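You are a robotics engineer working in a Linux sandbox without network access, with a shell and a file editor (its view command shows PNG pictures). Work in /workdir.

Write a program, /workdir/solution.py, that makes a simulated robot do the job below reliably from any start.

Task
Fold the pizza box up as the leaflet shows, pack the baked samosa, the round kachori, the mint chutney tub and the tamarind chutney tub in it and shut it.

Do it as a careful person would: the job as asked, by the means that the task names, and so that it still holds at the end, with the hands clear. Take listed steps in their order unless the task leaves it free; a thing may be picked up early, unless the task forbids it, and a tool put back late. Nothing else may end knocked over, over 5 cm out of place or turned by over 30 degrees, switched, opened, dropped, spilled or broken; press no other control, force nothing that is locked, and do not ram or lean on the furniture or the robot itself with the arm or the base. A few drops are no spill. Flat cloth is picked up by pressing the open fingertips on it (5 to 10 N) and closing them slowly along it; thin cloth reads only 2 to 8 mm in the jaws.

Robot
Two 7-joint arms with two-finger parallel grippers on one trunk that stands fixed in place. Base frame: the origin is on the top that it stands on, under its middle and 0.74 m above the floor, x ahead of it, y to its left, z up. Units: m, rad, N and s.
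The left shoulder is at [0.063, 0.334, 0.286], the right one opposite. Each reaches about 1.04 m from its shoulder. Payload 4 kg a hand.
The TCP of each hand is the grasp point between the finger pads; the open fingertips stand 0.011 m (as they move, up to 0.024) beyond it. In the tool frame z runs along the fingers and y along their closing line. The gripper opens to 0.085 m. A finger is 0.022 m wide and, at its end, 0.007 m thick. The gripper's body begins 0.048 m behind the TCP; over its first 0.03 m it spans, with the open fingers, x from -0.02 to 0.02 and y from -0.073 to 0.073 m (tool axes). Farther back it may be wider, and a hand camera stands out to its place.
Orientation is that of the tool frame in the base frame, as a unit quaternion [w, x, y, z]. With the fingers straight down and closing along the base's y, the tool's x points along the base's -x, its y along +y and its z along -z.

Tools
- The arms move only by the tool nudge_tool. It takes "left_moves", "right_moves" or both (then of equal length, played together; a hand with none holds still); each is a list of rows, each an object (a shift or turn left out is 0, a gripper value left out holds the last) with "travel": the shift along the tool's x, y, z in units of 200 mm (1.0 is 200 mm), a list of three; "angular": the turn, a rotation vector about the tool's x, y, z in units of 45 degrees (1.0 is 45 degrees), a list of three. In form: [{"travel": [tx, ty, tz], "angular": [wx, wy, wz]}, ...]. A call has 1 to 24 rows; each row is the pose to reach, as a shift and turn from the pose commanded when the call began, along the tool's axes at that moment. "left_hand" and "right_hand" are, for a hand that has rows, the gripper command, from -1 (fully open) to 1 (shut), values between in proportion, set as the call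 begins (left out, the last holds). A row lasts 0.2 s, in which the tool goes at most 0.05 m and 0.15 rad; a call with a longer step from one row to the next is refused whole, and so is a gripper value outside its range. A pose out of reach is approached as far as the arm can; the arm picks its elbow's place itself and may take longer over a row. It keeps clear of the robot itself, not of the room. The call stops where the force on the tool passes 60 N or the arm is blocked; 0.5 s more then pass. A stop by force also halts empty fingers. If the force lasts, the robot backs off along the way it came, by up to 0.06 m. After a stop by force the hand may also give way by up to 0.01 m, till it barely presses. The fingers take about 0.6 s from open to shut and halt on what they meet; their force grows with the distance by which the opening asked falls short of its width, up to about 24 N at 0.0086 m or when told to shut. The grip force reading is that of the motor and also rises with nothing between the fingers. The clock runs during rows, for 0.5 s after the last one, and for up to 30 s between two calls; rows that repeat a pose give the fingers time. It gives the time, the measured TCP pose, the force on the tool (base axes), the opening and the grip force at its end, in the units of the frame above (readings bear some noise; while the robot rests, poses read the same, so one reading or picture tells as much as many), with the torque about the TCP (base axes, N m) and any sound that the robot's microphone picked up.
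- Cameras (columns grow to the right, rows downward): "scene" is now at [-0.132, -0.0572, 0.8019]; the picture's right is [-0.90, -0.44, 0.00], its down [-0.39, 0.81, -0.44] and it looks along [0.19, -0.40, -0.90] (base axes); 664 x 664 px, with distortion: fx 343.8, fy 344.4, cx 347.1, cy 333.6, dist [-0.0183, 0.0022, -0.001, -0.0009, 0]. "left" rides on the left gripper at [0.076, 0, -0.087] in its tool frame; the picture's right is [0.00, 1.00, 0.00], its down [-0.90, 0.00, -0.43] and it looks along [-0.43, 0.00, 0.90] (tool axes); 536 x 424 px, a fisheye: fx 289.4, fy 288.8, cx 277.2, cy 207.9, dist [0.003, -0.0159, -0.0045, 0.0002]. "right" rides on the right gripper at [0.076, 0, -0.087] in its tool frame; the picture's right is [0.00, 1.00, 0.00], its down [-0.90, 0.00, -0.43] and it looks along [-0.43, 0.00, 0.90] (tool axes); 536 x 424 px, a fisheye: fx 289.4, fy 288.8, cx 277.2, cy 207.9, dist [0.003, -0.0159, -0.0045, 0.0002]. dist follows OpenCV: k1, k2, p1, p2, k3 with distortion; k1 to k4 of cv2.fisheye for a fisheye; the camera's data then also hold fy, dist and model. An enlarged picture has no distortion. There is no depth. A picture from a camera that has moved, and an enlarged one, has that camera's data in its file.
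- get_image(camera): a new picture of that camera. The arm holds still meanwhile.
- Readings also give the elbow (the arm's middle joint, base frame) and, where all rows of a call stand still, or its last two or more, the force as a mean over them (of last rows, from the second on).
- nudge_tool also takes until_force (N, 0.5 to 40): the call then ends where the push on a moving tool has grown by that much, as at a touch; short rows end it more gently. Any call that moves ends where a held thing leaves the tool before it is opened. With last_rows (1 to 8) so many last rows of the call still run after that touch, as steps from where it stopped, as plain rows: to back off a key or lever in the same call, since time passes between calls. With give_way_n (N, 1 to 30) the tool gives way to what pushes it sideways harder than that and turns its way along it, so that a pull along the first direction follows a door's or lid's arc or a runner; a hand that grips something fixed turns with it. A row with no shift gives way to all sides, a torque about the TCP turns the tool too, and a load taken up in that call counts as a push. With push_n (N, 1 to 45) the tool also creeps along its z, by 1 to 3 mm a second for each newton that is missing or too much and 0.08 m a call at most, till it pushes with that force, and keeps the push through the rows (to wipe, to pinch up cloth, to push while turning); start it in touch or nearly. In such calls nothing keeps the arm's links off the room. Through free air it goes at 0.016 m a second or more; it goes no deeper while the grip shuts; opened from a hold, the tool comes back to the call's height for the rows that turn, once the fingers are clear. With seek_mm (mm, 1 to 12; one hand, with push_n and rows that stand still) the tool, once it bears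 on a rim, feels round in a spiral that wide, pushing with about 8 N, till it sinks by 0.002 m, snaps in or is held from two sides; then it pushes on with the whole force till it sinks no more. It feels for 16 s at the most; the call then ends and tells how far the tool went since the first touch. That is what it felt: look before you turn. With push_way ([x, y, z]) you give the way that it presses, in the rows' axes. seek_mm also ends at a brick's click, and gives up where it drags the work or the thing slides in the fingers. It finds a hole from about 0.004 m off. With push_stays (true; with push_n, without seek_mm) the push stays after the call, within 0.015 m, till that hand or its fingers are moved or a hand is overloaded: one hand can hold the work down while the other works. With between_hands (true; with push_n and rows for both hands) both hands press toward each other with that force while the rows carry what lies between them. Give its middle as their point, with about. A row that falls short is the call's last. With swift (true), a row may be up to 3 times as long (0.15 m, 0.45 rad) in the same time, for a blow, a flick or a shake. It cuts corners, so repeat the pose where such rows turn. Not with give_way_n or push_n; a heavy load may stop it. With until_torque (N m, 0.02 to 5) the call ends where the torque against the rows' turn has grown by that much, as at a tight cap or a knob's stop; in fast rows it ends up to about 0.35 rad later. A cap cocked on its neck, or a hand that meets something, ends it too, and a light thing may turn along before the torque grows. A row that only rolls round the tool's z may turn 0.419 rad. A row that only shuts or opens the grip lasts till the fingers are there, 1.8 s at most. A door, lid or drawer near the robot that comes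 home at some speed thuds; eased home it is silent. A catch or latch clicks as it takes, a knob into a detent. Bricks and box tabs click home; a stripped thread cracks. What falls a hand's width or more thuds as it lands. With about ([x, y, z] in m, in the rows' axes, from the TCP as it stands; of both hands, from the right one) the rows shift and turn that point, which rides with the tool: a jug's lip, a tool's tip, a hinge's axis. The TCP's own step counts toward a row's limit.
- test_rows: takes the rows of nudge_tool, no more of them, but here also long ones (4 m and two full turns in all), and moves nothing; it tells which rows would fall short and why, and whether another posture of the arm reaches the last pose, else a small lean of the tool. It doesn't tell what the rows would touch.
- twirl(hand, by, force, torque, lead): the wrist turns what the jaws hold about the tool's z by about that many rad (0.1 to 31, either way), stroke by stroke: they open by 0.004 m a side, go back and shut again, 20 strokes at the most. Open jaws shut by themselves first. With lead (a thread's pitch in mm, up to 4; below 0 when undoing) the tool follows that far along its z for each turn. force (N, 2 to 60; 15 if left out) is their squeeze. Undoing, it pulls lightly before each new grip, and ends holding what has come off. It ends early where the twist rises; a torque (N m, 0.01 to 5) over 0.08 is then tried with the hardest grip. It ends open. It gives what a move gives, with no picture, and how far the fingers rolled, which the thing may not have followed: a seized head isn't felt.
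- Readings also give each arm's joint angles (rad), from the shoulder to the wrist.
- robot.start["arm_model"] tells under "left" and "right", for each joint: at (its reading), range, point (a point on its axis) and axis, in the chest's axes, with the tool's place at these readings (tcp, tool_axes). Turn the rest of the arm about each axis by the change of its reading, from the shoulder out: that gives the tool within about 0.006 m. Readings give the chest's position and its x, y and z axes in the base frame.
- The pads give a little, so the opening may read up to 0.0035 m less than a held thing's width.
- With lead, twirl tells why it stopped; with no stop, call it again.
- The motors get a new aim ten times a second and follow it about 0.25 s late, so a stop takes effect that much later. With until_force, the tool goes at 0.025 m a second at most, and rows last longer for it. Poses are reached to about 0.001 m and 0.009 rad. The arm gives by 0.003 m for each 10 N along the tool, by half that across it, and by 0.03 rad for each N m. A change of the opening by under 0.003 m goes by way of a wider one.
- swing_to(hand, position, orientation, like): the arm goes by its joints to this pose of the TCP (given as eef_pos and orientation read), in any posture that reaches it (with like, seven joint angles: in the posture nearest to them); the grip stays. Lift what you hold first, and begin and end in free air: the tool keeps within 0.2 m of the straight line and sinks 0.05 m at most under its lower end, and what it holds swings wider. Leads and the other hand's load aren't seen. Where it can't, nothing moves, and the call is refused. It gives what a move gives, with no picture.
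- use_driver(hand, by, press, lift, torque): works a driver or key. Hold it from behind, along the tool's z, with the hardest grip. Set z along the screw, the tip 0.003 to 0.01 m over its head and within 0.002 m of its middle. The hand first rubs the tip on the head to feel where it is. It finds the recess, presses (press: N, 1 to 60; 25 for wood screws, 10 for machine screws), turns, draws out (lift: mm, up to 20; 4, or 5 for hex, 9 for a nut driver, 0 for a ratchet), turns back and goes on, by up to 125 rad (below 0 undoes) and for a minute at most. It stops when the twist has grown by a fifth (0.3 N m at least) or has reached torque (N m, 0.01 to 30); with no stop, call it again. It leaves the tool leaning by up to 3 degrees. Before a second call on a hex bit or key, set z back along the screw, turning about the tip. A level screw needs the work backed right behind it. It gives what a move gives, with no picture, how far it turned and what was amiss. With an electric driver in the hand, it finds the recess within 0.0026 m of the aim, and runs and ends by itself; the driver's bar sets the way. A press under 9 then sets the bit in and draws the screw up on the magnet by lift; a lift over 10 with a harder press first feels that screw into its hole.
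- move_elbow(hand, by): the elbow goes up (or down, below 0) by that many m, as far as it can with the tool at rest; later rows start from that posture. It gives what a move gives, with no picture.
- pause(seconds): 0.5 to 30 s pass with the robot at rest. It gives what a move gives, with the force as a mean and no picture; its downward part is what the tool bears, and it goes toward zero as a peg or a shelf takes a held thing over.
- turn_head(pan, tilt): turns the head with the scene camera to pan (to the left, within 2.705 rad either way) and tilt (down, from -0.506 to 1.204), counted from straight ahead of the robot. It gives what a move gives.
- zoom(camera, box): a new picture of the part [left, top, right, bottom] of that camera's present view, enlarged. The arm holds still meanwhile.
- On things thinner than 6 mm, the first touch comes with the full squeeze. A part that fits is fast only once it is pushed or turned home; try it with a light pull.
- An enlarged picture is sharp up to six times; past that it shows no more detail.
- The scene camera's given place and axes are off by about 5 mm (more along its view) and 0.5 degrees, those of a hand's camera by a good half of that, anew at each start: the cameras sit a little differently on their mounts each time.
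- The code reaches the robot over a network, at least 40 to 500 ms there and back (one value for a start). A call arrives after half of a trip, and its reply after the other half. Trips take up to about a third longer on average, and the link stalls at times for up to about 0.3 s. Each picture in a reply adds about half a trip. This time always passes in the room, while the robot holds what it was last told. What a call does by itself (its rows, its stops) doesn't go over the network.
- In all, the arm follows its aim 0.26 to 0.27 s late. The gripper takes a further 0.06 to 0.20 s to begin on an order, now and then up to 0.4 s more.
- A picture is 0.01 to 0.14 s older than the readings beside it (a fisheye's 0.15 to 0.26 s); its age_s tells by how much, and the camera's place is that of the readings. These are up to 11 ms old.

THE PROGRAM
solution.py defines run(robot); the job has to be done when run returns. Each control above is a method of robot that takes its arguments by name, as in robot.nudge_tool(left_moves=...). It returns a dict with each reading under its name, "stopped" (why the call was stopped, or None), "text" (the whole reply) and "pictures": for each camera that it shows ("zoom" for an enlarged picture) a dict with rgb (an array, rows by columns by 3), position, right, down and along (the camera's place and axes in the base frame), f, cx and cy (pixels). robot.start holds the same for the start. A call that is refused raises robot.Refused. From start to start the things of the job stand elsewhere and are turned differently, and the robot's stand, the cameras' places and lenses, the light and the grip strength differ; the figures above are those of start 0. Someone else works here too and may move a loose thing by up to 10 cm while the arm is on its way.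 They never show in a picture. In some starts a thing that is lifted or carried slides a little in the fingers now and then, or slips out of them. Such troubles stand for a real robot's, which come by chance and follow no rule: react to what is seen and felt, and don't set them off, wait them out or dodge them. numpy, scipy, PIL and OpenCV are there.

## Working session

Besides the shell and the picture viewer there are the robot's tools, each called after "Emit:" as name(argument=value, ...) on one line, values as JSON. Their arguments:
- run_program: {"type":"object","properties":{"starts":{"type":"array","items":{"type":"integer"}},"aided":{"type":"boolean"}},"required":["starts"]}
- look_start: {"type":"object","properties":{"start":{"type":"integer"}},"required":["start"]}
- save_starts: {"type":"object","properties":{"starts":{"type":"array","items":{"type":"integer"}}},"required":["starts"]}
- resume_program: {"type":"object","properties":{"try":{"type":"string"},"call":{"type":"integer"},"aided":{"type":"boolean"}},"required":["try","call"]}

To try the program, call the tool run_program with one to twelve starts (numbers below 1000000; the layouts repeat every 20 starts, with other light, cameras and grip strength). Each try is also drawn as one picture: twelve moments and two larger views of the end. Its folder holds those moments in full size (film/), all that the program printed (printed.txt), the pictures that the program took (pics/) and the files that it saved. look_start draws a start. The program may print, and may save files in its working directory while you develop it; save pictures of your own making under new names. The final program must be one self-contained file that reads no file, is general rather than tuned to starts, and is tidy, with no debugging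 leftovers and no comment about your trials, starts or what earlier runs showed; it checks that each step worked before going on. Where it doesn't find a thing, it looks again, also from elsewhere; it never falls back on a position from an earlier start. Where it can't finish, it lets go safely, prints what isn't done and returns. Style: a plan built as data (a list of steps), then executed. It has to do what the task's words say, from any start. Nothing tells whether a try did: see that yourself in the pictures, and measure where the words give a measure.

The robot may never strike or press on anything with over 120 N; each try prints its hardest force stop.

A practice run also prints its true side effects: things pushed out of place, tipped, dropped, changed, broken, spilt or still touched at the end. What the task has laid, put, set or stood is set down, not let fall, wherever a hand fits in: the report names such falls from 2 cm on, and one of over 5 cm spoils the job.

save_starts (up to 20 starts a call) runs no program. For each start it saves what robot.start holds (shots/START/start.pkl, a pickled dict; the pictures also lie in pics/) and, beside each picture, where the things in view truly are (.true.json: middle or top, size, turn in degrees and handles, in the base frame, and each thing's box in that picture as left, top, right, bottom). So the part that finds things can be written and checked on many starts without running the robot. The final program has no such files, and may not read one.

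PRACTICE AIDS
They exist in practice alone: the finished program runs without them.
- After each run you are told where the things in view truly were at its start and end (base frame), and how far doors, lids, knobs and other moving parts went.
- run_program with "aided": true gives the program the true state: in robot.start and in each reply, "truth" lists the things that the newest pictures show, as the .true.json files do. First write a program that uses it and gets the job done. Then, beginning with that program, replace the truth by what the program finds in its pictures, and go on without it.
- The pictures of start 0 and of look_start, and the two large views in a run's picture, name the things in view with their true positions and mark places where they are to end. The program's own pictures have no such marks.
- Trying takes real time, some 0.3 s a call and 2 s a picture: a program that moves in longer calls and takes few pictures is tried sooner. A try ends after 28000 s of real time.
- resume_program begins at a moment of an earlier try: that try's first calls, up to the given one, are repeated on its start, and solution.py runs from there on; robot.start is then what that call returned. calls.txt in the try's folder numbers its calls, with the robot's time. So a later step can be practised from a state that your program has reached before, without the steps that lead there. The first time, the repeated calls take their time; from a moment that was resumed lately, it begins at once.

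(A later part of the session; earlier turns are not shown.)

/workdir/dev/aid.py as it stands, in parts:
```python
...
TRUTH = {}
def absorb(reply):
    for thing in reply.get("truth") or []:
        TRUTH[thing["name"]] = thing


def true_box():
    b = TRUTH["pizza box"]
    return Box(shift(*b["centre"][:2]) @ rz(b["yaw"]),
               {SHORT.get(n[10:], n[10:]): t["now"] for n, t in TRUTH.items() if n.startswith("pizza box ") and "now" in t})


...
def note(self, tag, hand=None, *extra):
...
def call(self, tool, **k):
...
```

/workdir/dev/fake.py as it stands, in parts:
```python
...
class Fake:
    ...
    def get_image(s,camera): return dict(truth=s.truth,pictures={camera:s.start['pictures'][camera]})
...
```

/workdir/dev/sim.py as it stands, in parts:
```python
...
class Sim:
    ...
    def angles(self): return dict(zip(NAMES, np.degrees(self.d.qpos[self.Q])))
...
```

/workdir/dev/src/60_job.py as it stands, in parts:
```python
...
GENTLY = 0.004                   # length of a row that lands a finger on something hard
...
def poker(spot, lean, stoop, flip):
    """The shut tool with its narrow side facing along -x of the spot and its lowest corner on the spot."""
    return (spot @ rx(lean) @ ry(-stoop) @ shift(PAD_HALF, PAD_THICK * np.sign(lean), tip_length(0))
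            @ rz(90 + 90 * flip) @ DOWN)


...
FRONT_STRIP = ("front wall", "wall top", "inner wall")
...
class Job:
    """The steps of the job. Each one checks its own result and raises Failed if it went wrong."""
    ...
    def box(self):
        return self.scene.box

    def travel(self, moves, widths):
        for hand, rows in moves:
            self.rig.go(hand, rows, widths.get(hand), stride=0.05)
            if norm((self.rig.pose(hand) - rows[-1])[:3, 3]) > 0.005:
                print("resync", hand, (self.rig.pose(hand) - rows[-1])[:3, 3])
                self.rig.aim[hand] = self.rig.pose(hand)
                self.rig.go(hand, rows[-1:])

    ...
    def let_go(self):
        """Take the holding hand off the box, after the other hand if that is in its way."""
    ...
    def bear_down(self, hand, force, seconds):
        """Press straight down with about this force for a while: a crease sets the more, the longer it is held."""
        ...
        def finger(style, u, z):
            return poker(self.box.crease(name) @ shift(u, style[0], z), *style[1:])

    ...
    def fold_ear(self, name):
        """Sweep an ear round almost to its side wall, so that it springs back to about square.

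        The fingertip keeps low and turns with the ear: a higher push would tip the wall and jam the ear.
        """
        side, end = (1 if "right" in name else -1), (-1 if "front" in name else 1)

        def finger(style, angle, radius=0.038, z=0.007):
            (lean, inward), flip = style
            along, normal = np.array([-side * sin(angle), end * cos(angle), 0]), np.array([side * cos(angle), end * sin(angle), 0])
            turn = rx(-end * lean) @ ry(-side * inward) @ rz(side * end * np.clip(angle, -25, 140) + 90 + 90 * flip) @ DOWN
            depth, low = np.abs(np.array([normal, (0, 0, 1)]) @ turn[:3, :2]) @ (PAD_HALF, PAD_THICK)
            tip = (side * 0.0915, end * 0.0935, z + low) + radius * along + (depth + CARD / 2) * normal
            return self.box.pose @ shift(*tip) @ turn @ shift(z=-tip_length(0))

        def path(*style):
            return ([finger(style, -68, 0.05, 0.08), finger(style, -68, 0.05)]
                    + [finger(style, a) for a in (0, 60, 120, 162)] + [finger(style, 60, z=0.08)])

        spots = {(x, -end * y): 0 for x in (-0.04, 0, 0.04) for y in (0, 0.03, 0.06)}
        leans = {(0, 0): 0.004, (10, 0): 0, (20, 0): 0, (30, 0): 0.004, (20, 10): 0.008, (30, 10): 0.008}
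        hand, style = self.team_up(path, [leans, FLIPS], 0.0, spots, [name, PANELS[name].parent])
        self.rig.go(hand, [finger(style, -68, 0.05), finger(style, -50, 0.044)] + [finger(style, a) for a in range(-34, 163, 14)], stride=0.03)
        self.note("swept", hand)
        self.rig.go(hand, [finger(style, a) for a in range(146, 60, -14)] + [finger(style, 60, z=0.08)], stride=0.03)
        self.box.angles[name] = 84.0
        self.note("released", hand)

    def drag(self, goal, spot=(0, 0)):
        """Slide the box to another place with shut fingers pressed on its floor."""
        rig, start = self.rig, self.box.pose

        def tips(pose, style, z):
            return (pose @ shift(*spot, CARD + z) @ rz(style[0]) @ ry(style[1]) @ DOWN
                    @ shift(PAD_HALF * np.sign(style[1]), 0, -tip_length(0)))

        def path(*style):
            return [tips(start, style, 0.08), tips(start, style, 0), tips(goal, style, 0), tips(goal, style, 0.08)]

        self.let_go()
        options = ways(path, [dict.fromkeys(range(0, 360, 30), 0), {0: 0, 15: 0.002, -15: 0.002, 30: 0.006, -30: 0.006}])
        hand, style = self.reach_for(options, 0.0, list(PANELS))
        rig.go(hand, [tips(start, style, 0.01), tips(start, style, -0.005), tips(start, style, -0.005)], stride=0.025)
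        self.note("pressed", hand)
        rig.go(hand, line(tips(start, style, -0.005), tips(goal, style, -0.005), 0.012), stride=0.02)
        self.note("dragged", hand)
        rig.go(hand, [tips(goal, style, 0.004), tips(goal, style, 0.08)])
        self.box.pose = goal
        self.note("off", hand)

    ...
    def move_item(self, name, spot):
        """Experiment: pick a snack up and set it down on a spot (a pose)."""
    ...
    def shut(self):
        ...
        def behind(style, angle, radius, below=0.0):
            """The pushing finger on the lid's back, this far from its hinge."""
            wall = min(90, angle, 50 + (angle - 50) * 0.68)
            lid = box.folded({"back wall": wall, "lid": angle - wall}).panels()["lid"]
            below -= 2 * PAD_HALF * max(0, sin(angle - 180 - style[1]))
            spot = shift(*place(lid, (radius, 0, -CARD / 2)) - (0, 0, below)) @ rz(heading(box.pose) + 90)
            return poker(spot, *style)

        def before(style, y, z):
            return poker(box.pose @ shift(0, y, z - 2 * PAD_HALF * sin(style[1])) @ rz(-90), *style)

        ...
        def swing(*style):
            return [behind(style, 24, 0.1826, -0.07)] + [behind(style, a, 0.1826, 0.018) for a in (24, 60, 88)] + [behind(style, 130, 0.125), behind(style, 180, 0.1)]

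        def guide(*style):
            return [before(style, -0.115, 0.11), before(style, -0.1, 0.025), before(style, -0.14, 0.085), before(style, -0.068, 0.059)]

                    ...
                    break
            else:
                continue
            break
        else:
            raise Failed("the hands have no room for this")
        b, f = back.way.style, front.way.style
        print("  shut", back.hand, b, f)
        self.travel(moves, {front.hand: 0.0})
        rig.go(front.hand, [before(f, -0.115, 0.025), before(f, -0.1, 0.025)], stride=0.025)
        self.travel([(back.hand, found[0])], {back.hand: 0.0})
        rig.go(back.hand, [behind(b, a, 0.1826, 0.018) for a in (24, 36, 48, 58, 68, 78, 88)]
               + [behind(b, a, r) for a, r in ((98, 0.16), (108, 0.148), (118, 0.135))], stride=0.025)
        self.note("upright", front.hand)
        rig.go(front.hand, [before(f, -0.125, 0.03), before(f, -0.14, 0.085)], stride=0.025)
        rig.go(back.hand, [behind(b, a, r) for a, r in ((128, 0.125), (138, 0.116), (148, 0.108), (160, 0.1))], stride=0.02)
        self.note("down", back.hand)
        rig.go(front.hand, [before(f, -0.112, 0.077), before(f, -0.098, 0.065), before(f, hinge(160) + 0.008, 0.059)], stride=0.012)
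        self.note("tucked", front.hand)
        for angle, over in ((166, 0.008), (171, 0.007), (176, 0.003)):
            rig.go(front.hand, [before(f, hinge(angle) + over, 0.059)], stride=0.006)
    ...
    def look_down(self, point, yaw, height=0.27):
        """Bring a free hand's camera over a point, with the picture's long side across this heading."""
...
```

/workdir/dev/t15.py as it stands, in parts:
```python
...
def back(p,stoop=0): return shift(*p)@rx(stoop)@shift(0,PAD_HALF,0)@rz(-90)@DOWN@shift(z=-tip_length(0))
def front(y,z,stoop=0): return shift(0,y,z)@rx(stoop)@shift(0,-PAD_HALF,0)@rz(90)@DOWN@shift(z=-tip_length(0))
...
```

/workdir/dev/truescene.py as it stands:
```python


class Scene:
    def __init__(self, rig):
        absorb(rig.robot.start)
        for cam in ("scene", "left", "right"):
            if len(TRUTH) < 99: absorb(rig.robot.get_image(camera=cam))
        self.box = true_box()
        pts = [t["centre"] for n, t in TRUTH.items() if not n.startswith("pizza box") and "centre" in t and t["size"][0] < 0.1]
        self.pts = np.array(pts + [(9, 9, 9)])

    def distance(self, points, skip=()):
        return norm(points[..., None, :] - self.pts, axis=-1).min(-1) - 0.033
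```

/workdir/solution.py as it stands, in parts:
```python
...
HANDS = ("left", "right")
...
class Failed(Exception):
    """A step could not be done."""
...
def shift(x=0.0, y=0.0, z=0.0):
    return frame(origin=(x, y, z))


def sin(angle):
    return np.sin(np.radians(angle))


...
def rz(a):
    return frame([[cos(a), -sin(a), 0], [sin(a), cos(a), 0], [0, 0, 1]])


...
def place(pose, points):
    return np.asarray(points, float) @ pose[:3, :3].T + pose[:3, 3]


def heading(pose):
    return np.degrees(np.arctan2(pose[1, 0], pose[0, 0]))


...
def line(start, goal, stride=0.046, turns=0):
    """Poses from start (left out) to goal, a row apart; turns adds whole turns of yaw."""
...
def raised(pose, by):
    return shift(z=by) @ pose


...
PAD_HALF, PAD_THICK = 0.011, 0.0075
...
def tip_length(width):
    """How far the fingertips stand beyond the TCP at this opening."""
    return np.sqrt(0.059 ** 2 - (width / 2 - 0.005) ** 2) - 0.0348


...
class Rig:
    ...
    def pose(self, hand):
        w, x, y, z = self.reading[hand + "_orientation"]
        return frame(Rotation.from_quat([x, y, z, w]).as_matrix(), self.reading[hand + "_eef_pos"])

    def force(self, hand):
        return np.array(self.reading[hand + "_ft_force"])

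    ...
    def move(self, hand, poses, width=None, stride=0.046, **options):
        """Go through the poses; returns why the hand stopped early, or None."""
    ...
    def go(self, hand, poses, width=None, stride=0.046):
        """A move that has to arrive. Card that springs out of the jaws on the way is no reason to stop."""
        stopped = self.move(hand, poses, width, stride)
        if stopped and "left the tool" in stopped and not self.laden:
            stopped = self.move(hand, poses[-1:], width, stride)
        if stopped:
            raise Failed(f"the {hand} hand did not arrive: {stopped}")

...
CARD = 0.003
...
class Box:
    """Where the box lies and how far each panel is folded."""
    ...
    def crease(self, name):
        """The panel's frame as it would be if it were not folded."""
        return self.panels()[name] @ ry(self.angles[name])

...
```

```bash
cd /workdir; cp -r dev/src dev/src_036; cat > dev/e13.py <<'EOF'


def tip_of(rig, hand): return place(rig.pose(hand), (0, 0, tip_length(0)))


def bear(self, hand, target):
    rig = self.rig
    for _ in range(4):
        miss = rig.force(hand) - target
        if norm(miss) < 4: break
        rig.go(hand, [shift(*np.clip(miss / (1400, 1400, 1900), -0.015, 0.015)) @ rig.aim[hand]], stride=0.008)
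        self.way_off.insert(0, rig.aim[hand])


def roll_home(self, hand, finger):
    rig = self.rig
    P = lambda *pts: [finger(u / 1000, z / 1000) for u, z in pts]
    ref, pose0 = tip_of(rig, self.holder), self.box.pose
    def follow(): self.box.pose = shift(*(tip_of(rig, self.holder) - ref)[:2]) @ pose0
    def face(): return place(inv(self.box.crease("front wall")), tip_of(rig, hand))[0] + PAD_HALF
    rig.go(hand, P((-56, 18), (-47, 9), (-42, 5)), stride=0.012)
    bear(self, self.holder, pose0[:3, :3] @ (0, -12, 40)); follow()
    self.note("braced", hand, pose0[:3, :3].T @ rig.force(self.holder), face())
    rig.go(hand, P((-35, 5)), stride=0.012); follow()
    self.note("floor", hand, face())
    for p in ((-26, 13), (-20, 17), (-14, 20), (-9, 22), (-4, 24)):
        rig.go(hand, P(p), stride=0.005); follow()
        self.note(str(p), hand, pose0[:3, :3].T @ rig.force(self.holder), face())
        if face() > -0.0105 or norm(rig.force(hand)) > 42: break
    rig.go(hand, [finger(-0.03, p[1] / 1000 - 0.005), finger(-0.04, 0.03), finger(-0.04, 0.075)], stride=0.02); follow()
    self.note("back", hand)
    bear(self, self.holder, np.array((0, 0, 25.))); follow()
    rig.go(hand, [finger(-0.015, 0.075), finger(-0.015, 0.059)] + line(finger(-0.015, 0.059), finger(-0.015, 0.049), GENTLY), stride=0.02)
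    self.note("on top", hand, tip_of(rig, hand)[2])
    ok = rig.force(hand)[2] > 4
    if ok:
        for F in (20, 32, 45):
            self.bear_down(hand, F, 0.5)
            self.note("pressed", hand, tip_of(rig, hand)[2])
    rig.go(hand, [finger(-0.016, 0.06), finger(-0.016, 0.12)])
    self.note("released", hand)
    self.resting = self.box.pose
    if not ok:
        if AGAIN.pop():
            rig.go(hand, P((30, 120), (25, 62), (13, 65), (0, 68), (-20, 66), (-35, 58), (-44, 48), (-50, 36)), stride=0.02)
            return roll_home(self, hand, finger)
        raise Failed("open")
    self.box.angles.update(dict.fromkeys(FRONT_STRIP, 90.0))


AGAIN = [False, True, True]
Job.roll_home = roll_home
import pickle
SHOTS = []


def snap(job, tag, cam):
    job.rig.call("pause", seconds=0.5)
    r = job.rig.robot.get_image(camera=cam)
    absorb(r)
    SHOTS.append(dict(tag=tag, cam=cam, pic=r["pictures"][cam], truth=dict(TRUTH), seen=[t["name"] for t in r.get("truth") or []],
                      reading={k: v for k, v in job.rig.reading.items() if k not in ("pictures", "truth", "arm_model")}, width=dict(job.rig.width)))


def run(robot):
    print("T0", time.time())
    job = Job(robot)
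    rig = job.rig
    for n, c, y in (("baked samosa", (0.037, 0.167, 0.013), -169), ("round kachori", (0.287, 0.276, 0.014), 102), ("mint chutney tub", (0.167, 0.204, 0.016), 0), ("tamarind chutney tub", (0.356, 0.193, 0.016), 0)):
        TRUTH.setdefault(n, dict(centre=list(c), yaw=y, size=[0.05]))
    job.scene.pts = np.array([t["centre"] for n, t in TRUTH.items() if not n.startswith("pizza box") and "centre" in t and t["size"][0] < 0.1])
    def look(tag):
        mid = place(job.box.pose, (0, 0.06, 0))
        h = job.look_down(mid, heading(job.box.pose), 0.27 if job.box.angles["back wall"] < 15 else 0.33)
        snap(job, tag, h)
        if job.box.pose[2, 2] > 0.99: job.scene.box = true_box()
        job.note("looked")
    def do(f, *a):
        for i in range(2):
            try: return do1(f, *a)
            except Failed as e:
                print("FAILED", e)
                for h in HANDS:
                    if h != job.holder:
                        rig.aim[h] = rig.pose(h); rig.move(h, [raised(rig.aim[h], 0.06)])
                job.let_go(); look("retry")
        raise Failed("twice")
    def do1(f, *a):
        print("--", f.__name__, *[x for x in a if isinstance(x, str)])
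        f(*a)
        job.let_go()
        job.scene.box = true_box()
        look(f.__name__ + " " + "".join(x for x in a if isinstance(x, str)))
    try:
        do1(job.roll_front)
        do(job.carry_box, shift(0.344, -0.32))
        do(job.raise_lid)
        for n, most in (("right wing", 168), ("left wing", 168), ("flap", 110)):
            do(job.fold_on_lid, n, most)
        for n, x, y in (("baked samosa", -1, 1), ("round kachori", 1, -1), ("mint chutney tub", -1, -1), ("tamarind chutney tub", 1, 1)):
            try: job.move_item(n, job.box.pose @ shift(0.035 * x, 0.035 * y, CARD + 0.002) @ rz(45 * x * y))
            except Failed as e: print("FAILED", e)
        look("packed")
        do1(job.shut)
        job.rig.call("pause", seconds=5); snap(job, "later", "left"); snap(job, "later", "right"); snap(job, "later", "scene")
    except Failed as e:
        print("FAILED", e)
    finally:
        pickle.dump(SHOTS, open("shots.pkl", "wb"))
    job.let_go()
    job.note("end", "right")
    print("T1", time.time())
EOF
python3 - <<'EOF'
import re
p='/workdir/dev/src/60_job.py';s=open(p).read()
s=s.replace('''            return [behind(style, 24, 0.1826, -0.07)] + [behind(style, a, 0.1826, 0.018) for a in (24, 60, 88)]''','''            return [behind(style, first, 0.205, -0.07), behind(style, first, 0.205, 0.025)] + [behind(style, a, 0.1826, 0.018) for a in (60, 88)]''')
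s=s.replace('''        self.let_go()
        skip = ["back wall"''','''        self.let_go()
        first = box.angles["back wall"] + 0.8 * box.angles["lid"]
        skip = ["back wall"''')
s=s.replace('''[behind(b, a, 0.1826, 0.018) for a in (24, 36, 48, 58, 68, 78, 88)]
               + [behind(b, a, r) for a, r in ((98, 0.16), (108, 0.148), (118, 0.135))], stride=0.025)''','''[back.way.poses[1]] + [behind(b, a, 0.1826, 0.018) for a in np.linspace(first, 58, 4)], stride=0.025)
        self.note("58", front.hand); self.note("58", back.hand)
        rig.go(back.hand, [behind(b, a, 0.1826, 0.018) for a in (68, 78, 88)]
               + [behind(b, a, r) for a, r in ((98, 0.16), (108, 0.148), (118, 0.135))], stride=0.025)
        self.note("upright", back.hand)''')
s=s.replace('''        self.travel(moves, {front.hand: 0.0})
        rig.go(front.hand, [before(f, -0.115, 0.025), before(f, -0.1, 0.025)], stride=0.025)''','''        self.travel(moves, {front.hand: 0.0})
        rig.go(front.hand, [before(f, -0.125, 0.025), before(f, -0.1, 0.025)], stride=0.025)''')
s=s.replace("return [before(style, -0.115, 0.11), before","return [before(style, -0.125, 0.11), before")
open(p,'w').write(s)
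EOF
cat dev/src/[0125-6]*.py dev/aid.py dev/truescene.py dev/e13.py > solution.py; python3 -m py_compile solution.py; sed -n '/def before/,/def hinge/p' solution.py; python3 - <<'EOF'
S={};exec(open('/workdir/solution.py').read(),S);globals().update(S)
B=Box(np.eye(4))
for st in ((0,-10,1),(0,-20,1)):
    P=poker(B.pose@shift(0,-0.1,0.025-2*PAD_HALF*sin(st[1]))@rz(-90),*st)
    print([place(P,(x,0,tip_length(0)-z)).round(4) for x in(-.011,.011) for z in (0,.037)])
EOF
```

```text
        def before(style, y, z):
            return poker(box.pose @ shift(0, y, z - 2 * PAD_HALF * sin(style[1])) @ rz(-90), *style)

        def hinge(angle):
[array([ 0.    , -0.1   ,  0.0288]), array([ 0.    , -0.1064,  0.0653]), array([-0.    , -0.1217,  0.025 ]), array([ 0.    , -0.1281,  0.0614])]
[array([ 0.    , -0.1   ,  0.0325]), array([ 0.    , -0.1127,  0.0673]), array([-0.    , -0.1207,  0.025 ]), array([ 0.    , -0.1333,  0.0598])]
```

Emit:
resume_program(try="036_start3", call=136, aided=true)

```text
start 3: the program crashed; ended at 598 s after 202 calls; force stops 0; side effects: none; picture: runs/037_start3/film.png
truly, at the start (base frame, m): pizza box middle [0.246, -0.214, 0.002], turned -4.0 degrees; baked samosa middle [0.037, 0.167, 0.013], turned -169.0 degrees; pizza box inside top [0.246, -0.212, 0.003], turned -4.0 degrees; round kachori middle [0.287, 0.276, 0.014], turned 102.0 degrees; mint chutney tub middle [0.167, 0.204, 0.016], turned -11.0 degrees; tamarind chutney tub middle [0.356, 0.193, 0.016], turned -114.0 degrees; pizza box right lid wing middle [0.369, 0.021, 0.002], turned to 0.0 degrees (shut 90.0, open 0.0); pizza box right back ear middle [0.371, -0.1, 0.002], turned to 0.0 degrees (shut 90.0, open 0.0); pizza box lid middle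 [0.262, 0.025, 0.002], turned to 0.0 degrees (shut 90.0, open 0.0); pizza box back wall middle [0.254, -0.092, 0.002], turned to -0.0 degrees (shut 90.0, open 0.0); pizza box lid flap middle [0.27, 0.137, 0.002], turned to 0.0 degrees (shut 90.0, open 0.0); pizza box right side middle [0.363, -0.222, 0.002], turned to 0.0 degrees (shut 90.0, open 0.0); pizza box left lid wing middle [0.156, 0.036, 0.002], turned to 0.0 degrees (shut 90.0, open 0.0); pizza box left back ear middle [0.137, -0.084, 0.002], turned to 0.0 degrees (shut 90.0, open 0.0); pink cone lid middle [0.295, 0.425, 0.01], turned 90.0 degrees; brown cone lid middle [0.295, 0.515, 0.01], turned 90.0 degrees
truly, at the end (base frame, m): pizza box middle [0.346, -0.323, 0.002], turned 1.0 degrees; baked samosa middle [0.311, -0.288, 0.016], turned -136.0 degrees; pizza box inside top [0.346, -0.321, 0.003], turned 1.0 degrees; round kachori middle [0.382, -0.357, 0.017], turned 105.0 degrees; mint chutney tub middle [0.313, -0.358, 0.019], turned 16.0 degrees; tamarind chutney tub middle [0.356, 0.193, 0.016], turned -114.0 degrees; pizza box wall top middle [0.348, -0.416, 0.052], turned to 93.2 degrees (shut 90.0, open 0.0); pizza box inner wall middle [0.348, -0.412, 0.027], turned to 86.0 degrees (shut 90.0, open 0.0); pizza box left side middle [0.254, -0.325, 0.027], turned to 90.1 degrees (shut 90.0, open 0.0); pizza box front wall middle [0.348, -0.419, 0.027], turned to 89.5 degrees (shut 90.0, open 0.0); pizza box right side middle [0.437, -0.321, 0.027], turned to 89.6 degrees (shut 90.0, open 0.0); pizza box left back ear middle [0.28, -0.228, 0.027], turned to 85.1 degrees (shut 90.0, open 0.0); pizza box right back ear middle [0.407, -0.223, 0.027], turned to 79.8 degrees (shut 90.0, open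 0.0); pizza box back wall middle [0.343, -0.2, 0.002], turned to 0.0 degrees (shut 90.0, open 0.0); jamun kulfi cone middle [0.19, 0.6, 0.056], turned 90.0 degrees; freezer stand middle [0.22, 0.776, 0.036], turned 90.0 degrees
truly, parts that move: pizza box right lid wing turns from 90 (shut) to 0 (open) degrees: 0 at the start, 0 to 172 on the way, 101.3 at the end; pizza box right back ear turns from 90 (shut) to 0 (open) degrees: 0 at the start, -75.5 to 158.2 on the way, 79.8 at the end; pizza box lid turns from 90 (shut) to 0 (open) degrees: 0 at the start, -0.2 to 56.3 on the way, 3 at the end; pizza box back wall turns from 90 (shut) to 0 (open) degrees: -0 at the start, -0.8 to 0.5 on the way, 0 at the end; pizza box lid flap turns from 90 (shut) to 0 (open) degrees: 0 at the start, 0 to 105.3 on the way, 51.9 at the end; pizza box right side turns from 90 (shut) to 0 (open) degrees: 0 at the start, 0 to 160 on the way, 89.6 at the end; pizza box left lid wing turns from 90 (shut) to 0 (open) degrees: 0 at the start, 0 to 172 on the way, 100.9 at the end; pizza box left back ear turns from 90 (shut) to 0 (open) degrees: 0 at the start, -70.4 to 161 on the way, 85.1 at the end
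90 wt=93 iw=86 l=3 f=52 rs=90 rfe=90 rbe=80 rw=101 ls=90 lfe=90 lbe=85 lw=101 | off [-0.  0.] -0.0 tilt 0 F [ 0.1 -0.2  0.5] H 0.3 w 0.0521 0.0521 
567s down: fw=90 wt=93 iw=86 l=3 f=52 rs=90 rfe=90 rbe=80 rw=101 ls=90 lfe=90 lbe=85 lw=101 | off [-0.  0.] -0.0 tilt 0 F [-1.1  0.5  4.9] H 0.6 w 0.0521 
569s placed: fw=90 wt=93 iw=86 l=3 f=52 rs=90 rfe=90 rbe=80 rw=101 ls=90 lfe=90 lbe=85 lw=101 | off [-0.  0.] -0.0 tilt 0 F [0.7 0.7 0.5] H 0.9 w 0.0665 [ 0.0344 -0.0346  0.017 ] 
584s lifted: fw=90 wt=93 iw=86 l=3 f=52 rs=90 rfe=90 rbe=80 rw=101 ls=90 lfe=90 lbe=85 lw=101 | off [-0.  0.] -0.0 tilt 0 F [ 0.2 -0.2 -0.5] H -0.6 w 0.0477 0.0477 
596s down: fw=90 wt=93 iw=86 l=3 f=52 rs=90 rfe=90 rbe=80 rw=101 ls=90 lfe=90 lbe=85 lw=101 | off [-0.  0.] -0.0 tilt 0 F [ 0.3 -0.2 -0.9] H -0.4 w 0.0477 
598s placed: fw=90 wt=93 iw=86 l=3 f=52 rs=90 rfe=90 rbe=80 rw=101 ls=90 lfe=90 lbe=85 lw=101 | off [-0.  0.] -0.0 tilt 0 F [0.5 0.3 0.4] H -0.7 w 0.062 [-0.0346 -0.0344  0.021 ] 
Traceback (most recent call last):
  File "solution.py", line 1213, in run
    try: job.move_item(n, job.box.pose @ shift(0.035 * x, 0.035 * y, CARD + 0.002) @ rz(45 * x * y))
         ~~~~~~~~~~~~~^^^^^^^^^^^^^^^^^^^^^^^^^^^^^^^^^^^^^^^^^^^^^^^^^^^^^^^^^^^^^^^^^^^^^^^^^^^^^^
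  File "solution.py", line 917, in move_item
    hand, (yaw, tilt) = self.reach_for(ways(path, [yaws, {0: 0, 15: 0.01, -15: 0.01}]), OPEN)
                        ~~~~~~~~~~~~~~^^^^^^^^^^^^^^^^^^^^^^^^^^^^^^^^^^^^^^^^^^^^^^^^^^^^^^^
  File "solution.py", line 753, in reach_for
    choices = [choice for hand in HANDS for choice in self.planner.rank(hand, options, width, skip, keep=8)]
                                                      ~~~~~~~~~~~~~~~~~^^^^^^^^^^^^^^^^^^^^^^^^^^^^^^^^^^^^
  File "solution.py", line 432, in rank
    room = self.room(hand, balls, skip, box).min(1)
           ~~~~~~~~~^^^^^^^^^^^^^^^^^^^^^^^^
  File "solution.py", line 413, in room
    gap = self.scene.distance(centres, skip) - radii
          ~~~~~~~~~~~~~~~~~~~^^^^^^^^^^^^^^^
  File "solution.py", line 1112, in distance
    return norm(points[..., None, :] - self.pts, axis=-1).min(-1) - 0.033
                ~~~~~~~~~~~~~~~~~~~~~^~~~~~~~~~
ValueError: operands could not be broadcast together with shapes (29,3,36,1,3) (0,)
```

```bash
cd /workdir; cut -c1-230 runs/037_start3/printed.txt | sed 's/ rs=[0-9]* rfe.*lbe=[0-9]*//' | head -90; tail -3 runs/037_start3/printed.txt; grep -i -E "click|sound|thud" runs/037_start3/log.txt | head
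```

```text
T0 1797978871.9716387
-- roll_front
  team ('right', (0, 0, 0, 1)) holder [0.04  0.041 0.009] [-0.02  0.63  0.78] cpu 0.4
298s caught: | off [ 1. -2.] 0.0 tilt 0 F [ -2.5 -12.1   2.6] H 42.3 w 0.0 0.1083 0.0093 -0.0022 
302s scrubbed: | off [ 1. -1.] 0.0 tilt 0 F [-0.3 -0.1  0. ] H 41.4 w 0.0 
304s lifted: fw=51 wt=13 iw=12 | off [ 1. -1.] 0.0 tilt 0 F [ 0.3 -4.3  4.7] H 42.6 w 0.0 
311s braced: fw=89 wt=97 iw=62 | off [ 1.2167 -1.1906] 0.0 tilt 0 F [1.  7.2 5. ] H 41.6 w 0.0 [-1.6 -9.1 41.6] -0.0226 
312s floor: fw=89 wt=94 iw=66 | off [ 1.2167 -1.0906] 0.0 tilt 0 F [ 2.9 18.1  2.4] H 41.5 w 0.0 -0.0215 
313s (-26, 13): fw=89 wt=73 iw=99 | off [ 1.349 -1.466] 0.0 tilt 0 F [ 2.2 15.2 -5.4] H 41.3 w 0.0 [-0.4 -9.3 41.3] -0.0115 
314s (-20, 17): fw=90 wt=70 iw=110 | off [ 1.6288 -1.9324] 0.0 tilt 0 F [ 4.  19.7 -7.4] H 40.8 w 0.0 [ -1.  -11.   40.8] -0.0058 
316s back: fw=90 wt=78 iw=101 | off [ 1.6288 -2.0324] 0.0 tilt 0 F [ 0.   0.  -0.6] H 41.0 w 0.0 
320s on top: fw=90 wt=81 iw=98 | off [ 1.5051 -2.018 ] 0.0 tilt 0 F [0.5 3.4 8.1] H 25.4 w 0.0 0.0546 heard: click, click
322s pressed: fw=89 wt=88 iw=92 | off [ 1.5051 -2.018 ] 0.0 tilt 0 F [-1.3  2.2 20.4] H 23.9 w 0.0 0.0538 
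324s pressed: fw=89 wt=92 iw=88 | off [ 1.5051 -2.018 ] 0.0 tilt 0 F [-3.4  3.4 32.5] H 25.5 w 0.0 0.0533 
326s pressed: fw=89 wt=93 iw=86 | off [ 1.5051 -2.018 ] 0.0 tilt 0 F [-5.7  2.6 41.7] H 24.9 w 0.0 0.0531 
327s released: fw=90 wt=93 iw=86 | off [ 1.5051 -2.018 ] 0.0 tilt 0 F [ 0.6  0.  -0.3] H 25.2 w 0.0 
334s looked: fw=90 wt=93 iw=86 | off [0. 0.] 0.0 tilt 0 
-- carry_box
346s carried: fw=90 wt=93 iw=86 | off [-3. -1.] 0.0 tilt 0 F [0.3 0.7 0.1] H 0.5 w 0.0402 
355s looked: fw=90 wt=93 iw=86 | off [0. 0.] 0.0 tilt 0 
-- raise_lid
  team ('left', (0.04, 12, 1, 35)) holder [ 0.046 -0.033  0.005] [-0.14 -0.22  0.97] cpu 0.5
371s caught: fw=90 wt=93 iw=86 | off [0. 0.] 0.0 tilt 0 F [0.6 9.3 7.1] H 41.4 w 0.0001 0.2256 0.0062 -0.0045 
373s scrubbed: fw=90 wt=93 iw=86 l=32 f=9 | off [-1.  0.] 0.0 tilt 0 F [-1.8 12.1  6.7] H 40.2 w 0.0001 
376s off: fw=90 wt=93 iw=86 l=32 | off [-1.  0.] 0.0 tilt 0 F [0.1 0.6 0.1] H 41.0 w 0.0001 
379s lifting: fw=90 wt=93 iw=86 l=56 f=2 | off [0. 0.] 0.0 tilt 0 F [ 0.4  0.4 -0.8] H 40.9 w 0.0001 
382s up: fw=90 wt=93 iw=86 l=56 f=2 | off [0. 0.] 0.0 tilt 0 F [ 0.  -0.3 -1. ] H 39.9 w 0.0001 
386s released: fw=90 wt=93 iw=86 l=56 f=2 | off [0. 0.] 0.0 tilt 0 F [ 0.2 -0.4  0.3] H 40.3 w 0.0001 
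392s looked: fw=90 wt=93 iw=86 l=18 | off [0. 0.] 0.0 tilt 0 
-- fold_on_lid right wing
resync right [ 0.0032 -0.0052 -0.0013]
  team ('right', (-0.01, 0, 0, 1)) holder [-0.008  0.231  0.024] [-0.74 -0.1   0.67] cpu 0.5
405s rocked: fw=90 wt=93 iw=86 | off [ 0.     -1.6217] 0.0 tilt 0 F [-0.6 -0.4 -0.6] H 39.7 w 0.0 
408s caught: fw=90 wt=93 iw=86 | off [ 0.     -1.6217] 0.0 tilt 0 F [14.3 -0.1  0.5] H 39.8 w 0.0 0.0411 0.008 -0.0045 
411s scrubbed: fw=90 wt=93 iw=86 | off [ 0.     -1.6217] 0.0 tilt 0 F [0.9 0.4 0.1] H 39.3 w 0.0 
414s lifted: fw=90 wt=93 iw=86 | off [ 0.     -1.6217] 0.0 tilt 0 F [ 3.2 -0.5 -2.3] H 39.6 w 0.0 
423s crushed: fw=90 wt=93 iw=86 | off [ 0.     -1.6217] 0.0 tilt 0 F [-1.7 -2.6 14.9] H 39.4 w 0.0 
426s released: fw=90 wt=93 iw=86 | off [ 0.     -1.6217] 0.0 tilt 0 F [ 0.9 -0.7  0.2] H 40.0 w 0.0 
resync right [-0.0043  0.0031  0.0007]
433s looked: fw=90 wt=93 iw=86 l=3 | off [0. 0.] 0.0 tilt 0 
-- fold_on_lid left wing
  team ('right', (0.01, 0, 0, 1)) holder [0.008 0.234 0.012] [ 0.73 -0.01  0.68] cpu 0.5
450s rocked: fw=90 wt=93 iw=86 | off [ 0.     -0.0102] 0.0 tilt 0 F [0.  0.  0.4] H 39.3 w 0.0 
454s caught: fw=90 wt=93 iw=86 | off [ 1.     -0.0102] 0.0 tilt 0 F [-20.1   1.   11.3] H 38.2 w 0.0 0.0424 0.0093 -0.0032 
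457s scrubbed: fw=90 wt=93 iw=86 lw=5 | off [ 7.     -1.0102] 1.0 tilt 0 F [-0.7 -0.5  6. ] H 37.1 w 0.0 
459s lifted: fw=90 wt=93 iw=86 lw=60 | off [ 7.     -1.0102] 1.0 tilt 0 F [-7.5  0.1  4.5] H 37.8 w 0.0 
468s crushed: fw=90 wt=93 iw=86 lw=172 | off [ 7.     -1.0102] 1.0 tilt 0 F [-0.6 -1.4 12.3] H 37.3 w 0.0 
471s released: fw=90 wt=93 iw=86 lw=101 | off [ 7.     -1.0102] 1.0 tilt 0 F [-0.2  0.5  0.6] H 37.2 w 0.0 
480s looked: fw=90 wt=93 iw=86 l=2 lw=101 | off [0. 0.] -0.0 tilt 0 
-- fold_on_lid flap
resync left [ 0.0019 -0.0019  0.0044]
  team ('left', (0.0, 0, 0, 1)) holder [-0.02   0.237  0.011] [ 0.62 -0.39  0.68] cpu 0.9
504s rocked: fw=90 wt=93 iw=86 lw=101 | off [ 0.     -0.0009] -0.0 tilt 0 F [-0.7 -0.1 -0.3] H 43.1 w 0.0001 
508s caught: fw=90 wt=93 iw=86 lw=101 | off [ 0.     -0.0009] -0.0 tilt 0 F [ 1.6 13.8 10.1] H 42.3 w 0.0001 0.0431 0.0094 -0.002 
511s scrubbed: fw=90 wt=93 iw=86 f=5 lw=101 | off [-0.0175 -1.0007] -0.0 tilt 0 F [-1.5 -1.   5.3] H 42.4 w 0.0001 
513s lifted: fw=90 wt=93 iw=86 f=62 lw=101 | off [-0.0175 -1.0007] -0.0 tilt 0 F [-0.2  5.7  2.2] H 42.9 w 0.0001 
515s crushed: fw=90 wt=93 iw=86 f=105 lw=101 | off [-0.0175 -1.0007] -0.0 tilt 0 F [0.  2.4 3.2] H 42.6 w 0.0001 
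517s released: fw=90 wt=93 iw=86 f=52 lw=101 | off [-0.0175 -1.0007] -0.0 tilt 0 F [ 0.2 -0.9  0.2] H 43.4 w 0.0001 
527s looked: fw=90 wt=93 iw=86 l=3 f=52 lw=101 | off [-0.  0.] -0.0 tilt 0 
537s lifted: fw=90 wt=93 iw=86 l=3 f=52 lw=101 | off [-0.  0.] -0.0 tilt 0 F [-0.4 -0.8 -0.1] H 0.8 w 0.0502 0.0502 
543s down: fw=90 wt=93 iw=86 l=3 f=52 lw=101 | off [-0.  0.] -0.0 tilt 0 F [ 0.2 -0.6 -0.8] H 0.1 w 0.0502 
545s placed: fw=90 wt=93 iw=86 l=3 f=52 lw=101 | off [-0.  0.] -0.0 tilt 0 F [-0.2  0.7  0. ] H -0.3 w 0.0644 [-0.0344  0.0356  0.019 ] 
561s lifted: fw=90 wt=93 iw=86 l=3 f=52 lw=101 | off [-0.  0.] -0.0 tilt 0 F [ 0.1 -0.2  0.5] H 0.3 w 0.0521 0.0521 
567s down: fw=90 wt=93 iw=86 l=3 f=52 lw=101 | off [-0.  0.] -0.0 tilt 0 F [-1.1  0.5  4.9] H 0.6 w 0.0521 
569s placed: fw=90 wt=93 iw=86 l=3 f=52 lw=101 | off [-0.  0.] -0.0 tilt 0 F [0.7 0.7 0.5] H 0.9 w 0.0665 [ 0.0344 -0.0346  0.017 ] 
584s lifted: fw=90 wt=93 iw=86 l=3 f=52 lw=101 | off [-0.  0.] -0.0 tilt 0 F [ 0.2 -0.2 -0.5] H -0.6 w 0.0477 0.0477 
596s down: fw=90 wt=93 iw=86 l=3 f=52 lw=101 | off [-0.  0.] -0.0 tilt 0 F [ 0.3 -0.2 -0.9] H -0.4 w 0.0477 
598s placed: fw=90 wt=93 iw=86 l=3 f=52 lw=101 | off [-0.  0.] -0.0 tilt 0 F [0.5 0.3 0.4] H -0.7 w 0.062 [-0.0346 -0.0344  0.021 ] 
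Traceback (most recent call last):
  File "solution.py", line 1213, in run
    try: job.move_item(n, job.box.pose @ shift(0.035 * x, 0.035 * y, CARD + 0.002) @ rz(45 * x * y))
         ~~~~~~~~~~~~~^^^^^^^^^^^^^^^^^^^^^^^^^^^^^^^^^^^^^^^^^^^^^^^^^^^^^^^^^^^^^^^^^^^^^^^^^^^^^^
  File "solution.py", line 917, in move_item
    hand, (yaw, tilt) = self.reach_for(ways(path, [yaws, {0: 0, 15: 0.01, -15: 0.01}]), OPEN)
                        ~~~~~~~~~~~~~~^^^^^^^^^^^^^^^^^^^^^^^^^^^^^^^^^^^^^^^^^^^^^^^^^^^^^^^
  File "solution.py", line 753, in reach_for
    choices = [choice for hand in HANDS for choice in self.planner.rank(hand, options, width, skip, keep=8)]
                                                      ~~~~~~~~~~~~~~~~~^^^^^^^^^^^^^^^^^^^^^^^^^^^^^^^^^^^^
  File "solution.py", line 432, in rank
    room = self.room(hand, balls, skip, box).min(1)
           ~~~~~~~~~^^^^^^^^^^^^^^^^^^^^^^^^
  File "solution.py", line 413, in room
    gap = self.scene.distance(centres, skip) - radii
          ~~~~~~~~~~~~~~~~~~~^^^^^^^^^^^^^^^
  File "solution.py", line 1112, in distance
    return norm(points[..., None, :] - self.pts, axis=-1).min(-1) - 0.033
ValueError: operands could not be broadcast together with shapes (29,3,36,1,3) (0,) 
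       heard: click, click
```

View /workdir/runs/037_start3/film.png

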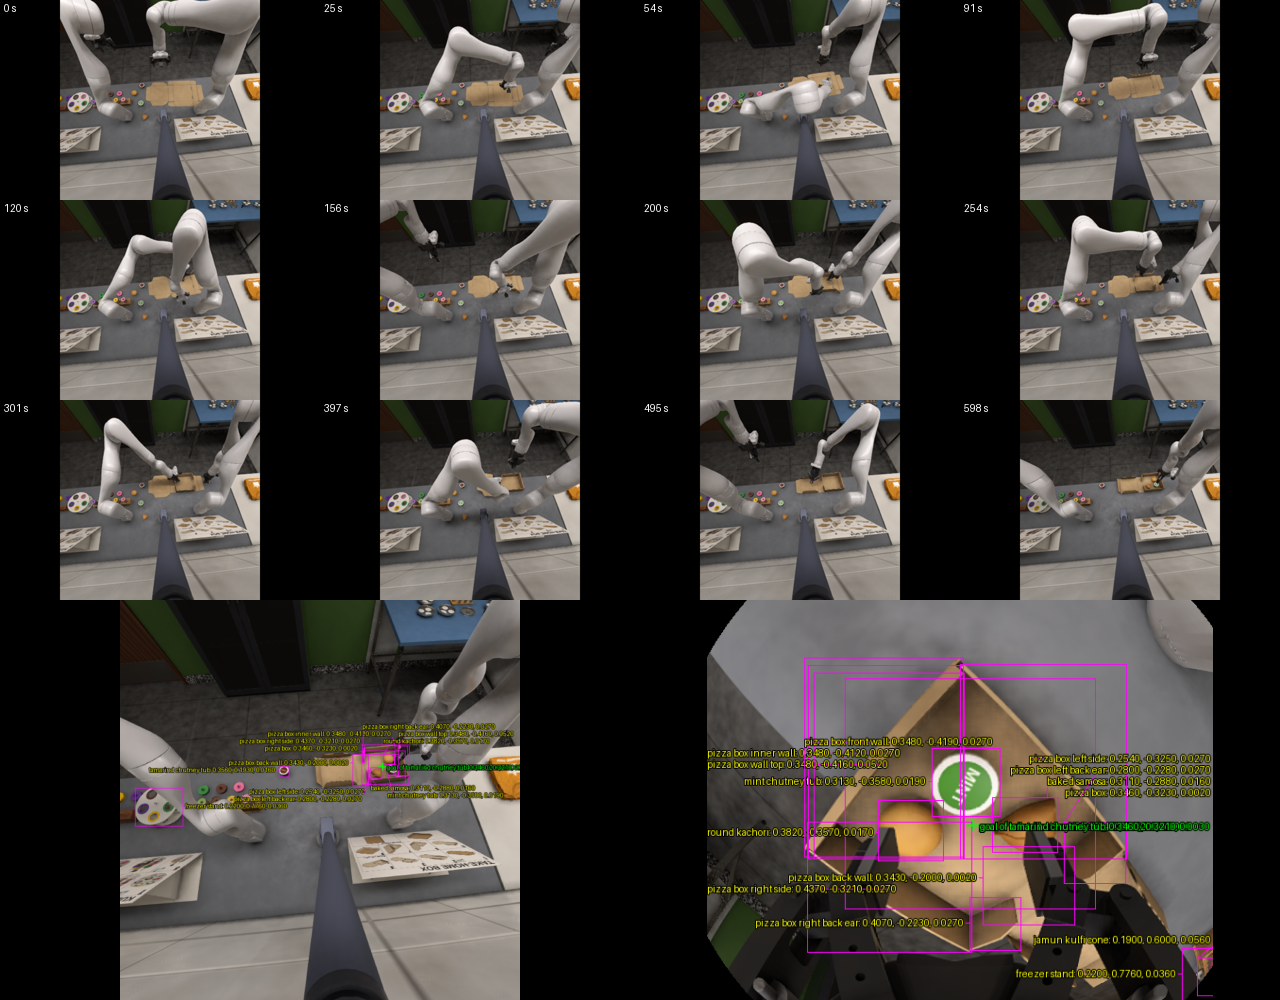

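```bash
cd /workdir
python3 - <<'EOF'
p='/workdir/dev/src/60_job.py';s=open(p).read()
s=s.replace('''[finger(style, a) for a in range(-34, 163, 14)], stride=0.03)
        self.note("swept", hand)''','''[finger(style, a) for a in range(-34, 163, 14)], stride=0.03)
        if end > 0:
            self.rig.go(hand, [finger(style, 172)])
            self.rig.call("pause", seconds=6)
        self.note("swept", hand)''')
open(p,'w').write(s)
p='/workdir/dev/e13.py';s=open(p).read()
s=s.replace('''job.scene.pts = np.array([t["centre"] for''','''job.scene.pts = np.array([(9, 9, 9)] + [t["centre"] for''')
s=s.replace('''        do1(job.roll_front)
''','''        for n in ("right back ear", "left back ear"):
            job.fold_ear(n); job.let_go()
        do1(job.roll_front)
''')
s=s.replace("for F in (20, 32, 45):","for F in (20,):")
s=s.replace('''        do(job.raise_lid)
''','''        do(job.raise_lid)
        if job.box.angles["back wall"] < 10: raise Failed("back wall flat")
''')
s=s.replace('''(("baked samosa", -1, 1), ("round kachori", 1, -1), ("mint chutney tub", -1, -1), ("tamarind chutney tub", 1, 1))''','''(("baked samosa", -1, 1), ("round kachori", 1, -1), ("mint chutney tub", -1, -1), ("tamarind chutney tub", 1, 1))''')
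open(p,'w').write(s)
EOF
cat dev/src/[0125-6]*.py dev/aid.py dev/truescene.py dev/e13.py > solution.py; python3 -m py_compile solution.py
```

```text
(no output)
```

Emit:
resume_program(try="036_start3", call=136, aided=true)

```text
start 3: the program ran to its end; ended at 760 s after 286 calls; force stops 0; side effects: none; picture: runs/038_start3/film.png
truly, at the start (base frame, m): pizza box middle [0.246, -0.214, 0.002], turned -4.0 degrees; baked samosa middle [0.037, 0.167, 0.013], turned -169.0 degrees; pizza box inside top [0.246, -0.212, 0.003], turned -4.0 degrees; round kachori middle [0.287, 0.276, 0.014], turned 102.0 degrees; mint chutney tub middle [0.167, 0.204, 0.016], turned -11.0 degrees; tamarind chutney tub middle [0.356, 0.193, 0.016], turned -114.0 degrees; pizza box right lid wing middle [0.369, 0.021, 0.002], turned to 0.0 degrees (shut 90.0, open 0.0); pizza box right back ear middle [0.371, -0.1, 0.002], turned to 0.0 degrees (shut 90.0, open 0.0); pizza box lid middle [0.262, 0.025, 0.002], turned to 0.0 degrees (shut 90.0, open 0.0); pizza box back wall middle [0.254, -0.092, 0.002], turned to -0.0 degrees (shut 90.0, open 0.0); pizza box lid flap middle [0.27, 0.137, 0.002], turned to 0.0 degrees (shut 90.0, open 0.0); pizza box right side middle [0.363, -0.222, 0.002], turned to 0.0 degrees (shut 90.0, open 0.0); pizza box left lid wing middle [0.156, 0.036, 0.002], turned to 0.0 degrees (shut 90.0, open 0.0); pizza box left back ear middle [0.137, -0.084, 0.002], turned to 0.0 degrees (shut 90.0, open 0.0); pink cone lid middle [0.295, 0.425, 0.01], turned 90.0 degrees; brown cone lid middle [0.295, 0.515, 0.01], turned 90.0 degrees
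truly, at the end (base frame, m): pizza box middle [0.342, -0.291, 0.002], turned -1.0 degrees; baked samosa middle [0.306, -0.257, 0.016], turned -136.0 degrees; pizza box inside top [0.343, -0.289, 0.003], turned -1.0 degrees; round kachori middle [0.375, -0.325, 0.017], turned 103.0 degrees; mint chutney tub middle [0.307, -0.328, 0.019], turned 15.0 degrees; tamarind chutney tub middle [0.379, -0.258, 0.019], turned 45.0 degrees; pizza box left back ear middle [0.279, -0.201, 0.028], turned to 99.3 degrees (shut 90.0, open 0.0); pizza box right back ear middle [0.408, -0.197, 0.029], turned to 88.3 degrees (shut 90.0, open 0.0); pizza box left side middle [0.25, -0.289, 0.027], turned to 87.6 degrees (shut 90.0, open 0.0); pizza box right side middle [0.435, -0.292, 0.027], turned to 86.8 degrees (shut 90.0, open 0.0); pizza box left lid wing middle [0.262, -0.061, 0.066], turned to 100.8 degrees (shut 90.0, open 0.0); pizza box right lid wing middle [0.429, -0.063, 0.066], turned to 100.1 degrees (shut 90.0, open 0.0); pizza box back wall middle [0.344, -0.169, 0.008], turned to 15.2 degrees (shut 90.0, open 0.0); pizza box inner wall middle [0.341, -0.413, 0.057], turned to 57.9 degrees (shut 90.0, open 0.0); pizza box lid middle [0.345, -0.059, 0.047], turned to 5.1 degrees (shut 90.0, open 0.0); pizza box left front ear middle [0.278, -0.387, 0.028], turned to 82.8 degrees (shut 90.0, open 0.0)
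truly, parts that move: pizza box right lid wing turns from 90 (shut) to 0 (open) degrees: 0 at the start, 0 to 172 on the way, 100.1 at the end; pizza box right back ear turns from 90 (shut) to 0 (open) degrees: 0 at the start, 0 to 165.2 on the way, 88.3 at the end; pizza box lid turns from 90 (shut) to 0 (open) degrees: 0 at the start, -0.1 to 40 on the way, 5.1 at the end; pizza box back wall turns from 90 (shut) to 0 (open) degrees: -0 at the start, -0 to 26.3 on the way, 15.2 at the end; pizza box lid flap turns from 90 (shut) to 0 (open) degrees: 0 at the start, 0 to 109.6 on the way, 52.6 at the end; pizza box right side turns from 90 (shut) to 0 (open) degrees: 0 at the start, 0 to 89.4 on the way, 86.8 at the end; pizza box left lid wing turns from 90 (shut) to 0 (open) degrees: 0 at the start, 0 to 172 on the way, 100.8 at the end; pizza box left back ear turns from 90 (shut) to 0 (open) degrees: 0 at the start, 0 to 169.2 on the way, 99.3 at the end
6] H 0.8 w 0.0469 
685s placed: fw=39 wt=38 iw=58 bw=17 l=5 f=54 rs=87 rfe=82 rbe=88 rw=100 ls=90 lfe=86 lbe=99 lw=101 | off [0. 0.] 0.0 tilt 0 F [-0.4  0.3 -1.4] H 0.4 w 0.0608 [0.036 0.034 0.024] 
resync left [ 0.008  -0.0035  0.0031]
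698s looked: fw=39 wt=38 iw=58 bw=17 l=5 f=54 rs=87 rfe=82 rbe=88 rw=100 ls=90 lfe=86 lbe=99 lw=101 | off [0. 0.] 0.0 tilt 0 
-- shut
  shut left (0, 0, 1) (0, -20, 1)
resync left [-0.0066  0.0031 -0.0006]
713s 58: fw=15 wt=50 iw=76 bw=17 l=5 f=53 rs=88 rfe=80 rbe=88 rw=100 ls=90 lfe=81 lbe=99 lw=101 | off [ 0. 34.] -1.0 tilt 0 F [-0.3 -1.4  2.8] H -0.2 w 0.0003 
713s 58: fw=15 wt=50 iw=76 bw=17 l=5 f=53 rs=88 rfe=80 rbe=88 rw=100 ls=90 lfe=81 lbe=99 lw=101 | off [ 0. 34.] -1.0 tilt 0 F [ 0.7 -0.4 -0.2] H 2.8 w 0.0 
716s upright: fw=15 wt=50 iw=76 bw=15 l=5 f=53 rs=88 rfe=80 rbe=88 rw=100 ls=90 lfe=81 lbe=99 lw=101 | off [ 0. 34.] -1.0 tilt 0 F [-0.4  0.2  0.3] H 2.3 w 0.0 
716s upright: fw=15 wt=50 iw=76 bw=15 l=5 f=53 rs=88 rfe=80 rbe=88 rw=100 ls=90 lfe=81 lbe=99 lw=101 | off [ 0. 34.] -1.0 tilt 0 F [-0.2 -0.8  2.3] H 0.3 w 0.0003 
720s down: fw=26 wt=38 iw=58 bw=15 l=5 f=53 rs=88 rfe=81 rbe=88 rw=100 ls=89 lfe=82 lbe=99 lw=101 | off [-1. 34.] -1.0 tilt 0 F [ 1.2  0.5 -0.9] H -0.1 w 0.0 
722s tucked: fw=36 wt=42 iw=64 bw=15 l=5 f=53 rs=87 rfe=82 rbe=88 rw=100 ls=88 lfe=83 lbe=99 lw=101 | off [-1. 34.] -1.0 tilt 0 F [0.2 1.5 0.5] H -0.8 w 0.0003 
724s 166: fw=36 wt=40 iw=61 bw=15 l=5 f=53 rs=87 rfe=82 rbe=88 rw=100 ls=88 lfe=83 lbe=99 lw=101 | off [-1. 34.] -1.0 tilt 0 F [-0.4 -0.9  0. ] H 0.2 w 0.0 
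726s 171: fw=36 wt=39 iw=58 bw=15 l=5 f=53 rs=87 rfe=82 rbe=88 rw=100 ls=88 lfe=83 lbe=99 lw=101 | off [-1. 34.] -1.0 tilt 0 F [ 0.1  0.8 -0.2] H 0.1 w 0.0 
728s 176: fw=36 wt=38 iw=58 bw=15 l=5 f=53 rs=87 rfe=82 rbe=88 rw=100 ls=88 lfe=83 lbe=99 lw=101 | off [-1. 34.] -1.0 tilt 0 F [0.7 0.2 0.3] H -0.8 w 0.0 
737s pressed: fw=36 wt=38 iw=58 bw=15 l=5 f=53 rs=87 rfe=82 rbe=88 rw=100 ls=88 lfe=83 lbe=99 lw=101 | off [-1. 34.] -1.0 tilt 0 F [0.2 0.4 0.6] H 0.6 w 0.0 
740s shut: fw=36 wt=38 iw=58 bw=15 l=5 f=53 rs=87 rfe=82 rbe=88 rw=100 ls=88 lfe=83 lbe=99 lw=101 | off [-1. 34.] -1.0 tilt 0 F [-1.3 -0.   0.3] H -0.1 w 0.0 
751s looked: fw=36 wt=38 iw=58 bw=15 l=5 f=53 rs=87 rfe=82 rbe=88 rw=100 ls=88 lfe=83 lbe=99 lw=101 | off [-0. -0.] 0.0 tilt 0 
760s end: fw=36 wt=38 iw=58 bw=15 l=5 f=53 rs=87 rfe=82 rbe=88 rw=100 ls=88 lfe=83 lbe=99 lw=101 | off [-0. -0.] 0.0 tilt 0 F [-0.1  0.5  0.7] H -0.2 w 0.0003 
T1 1797981842.9278536
```

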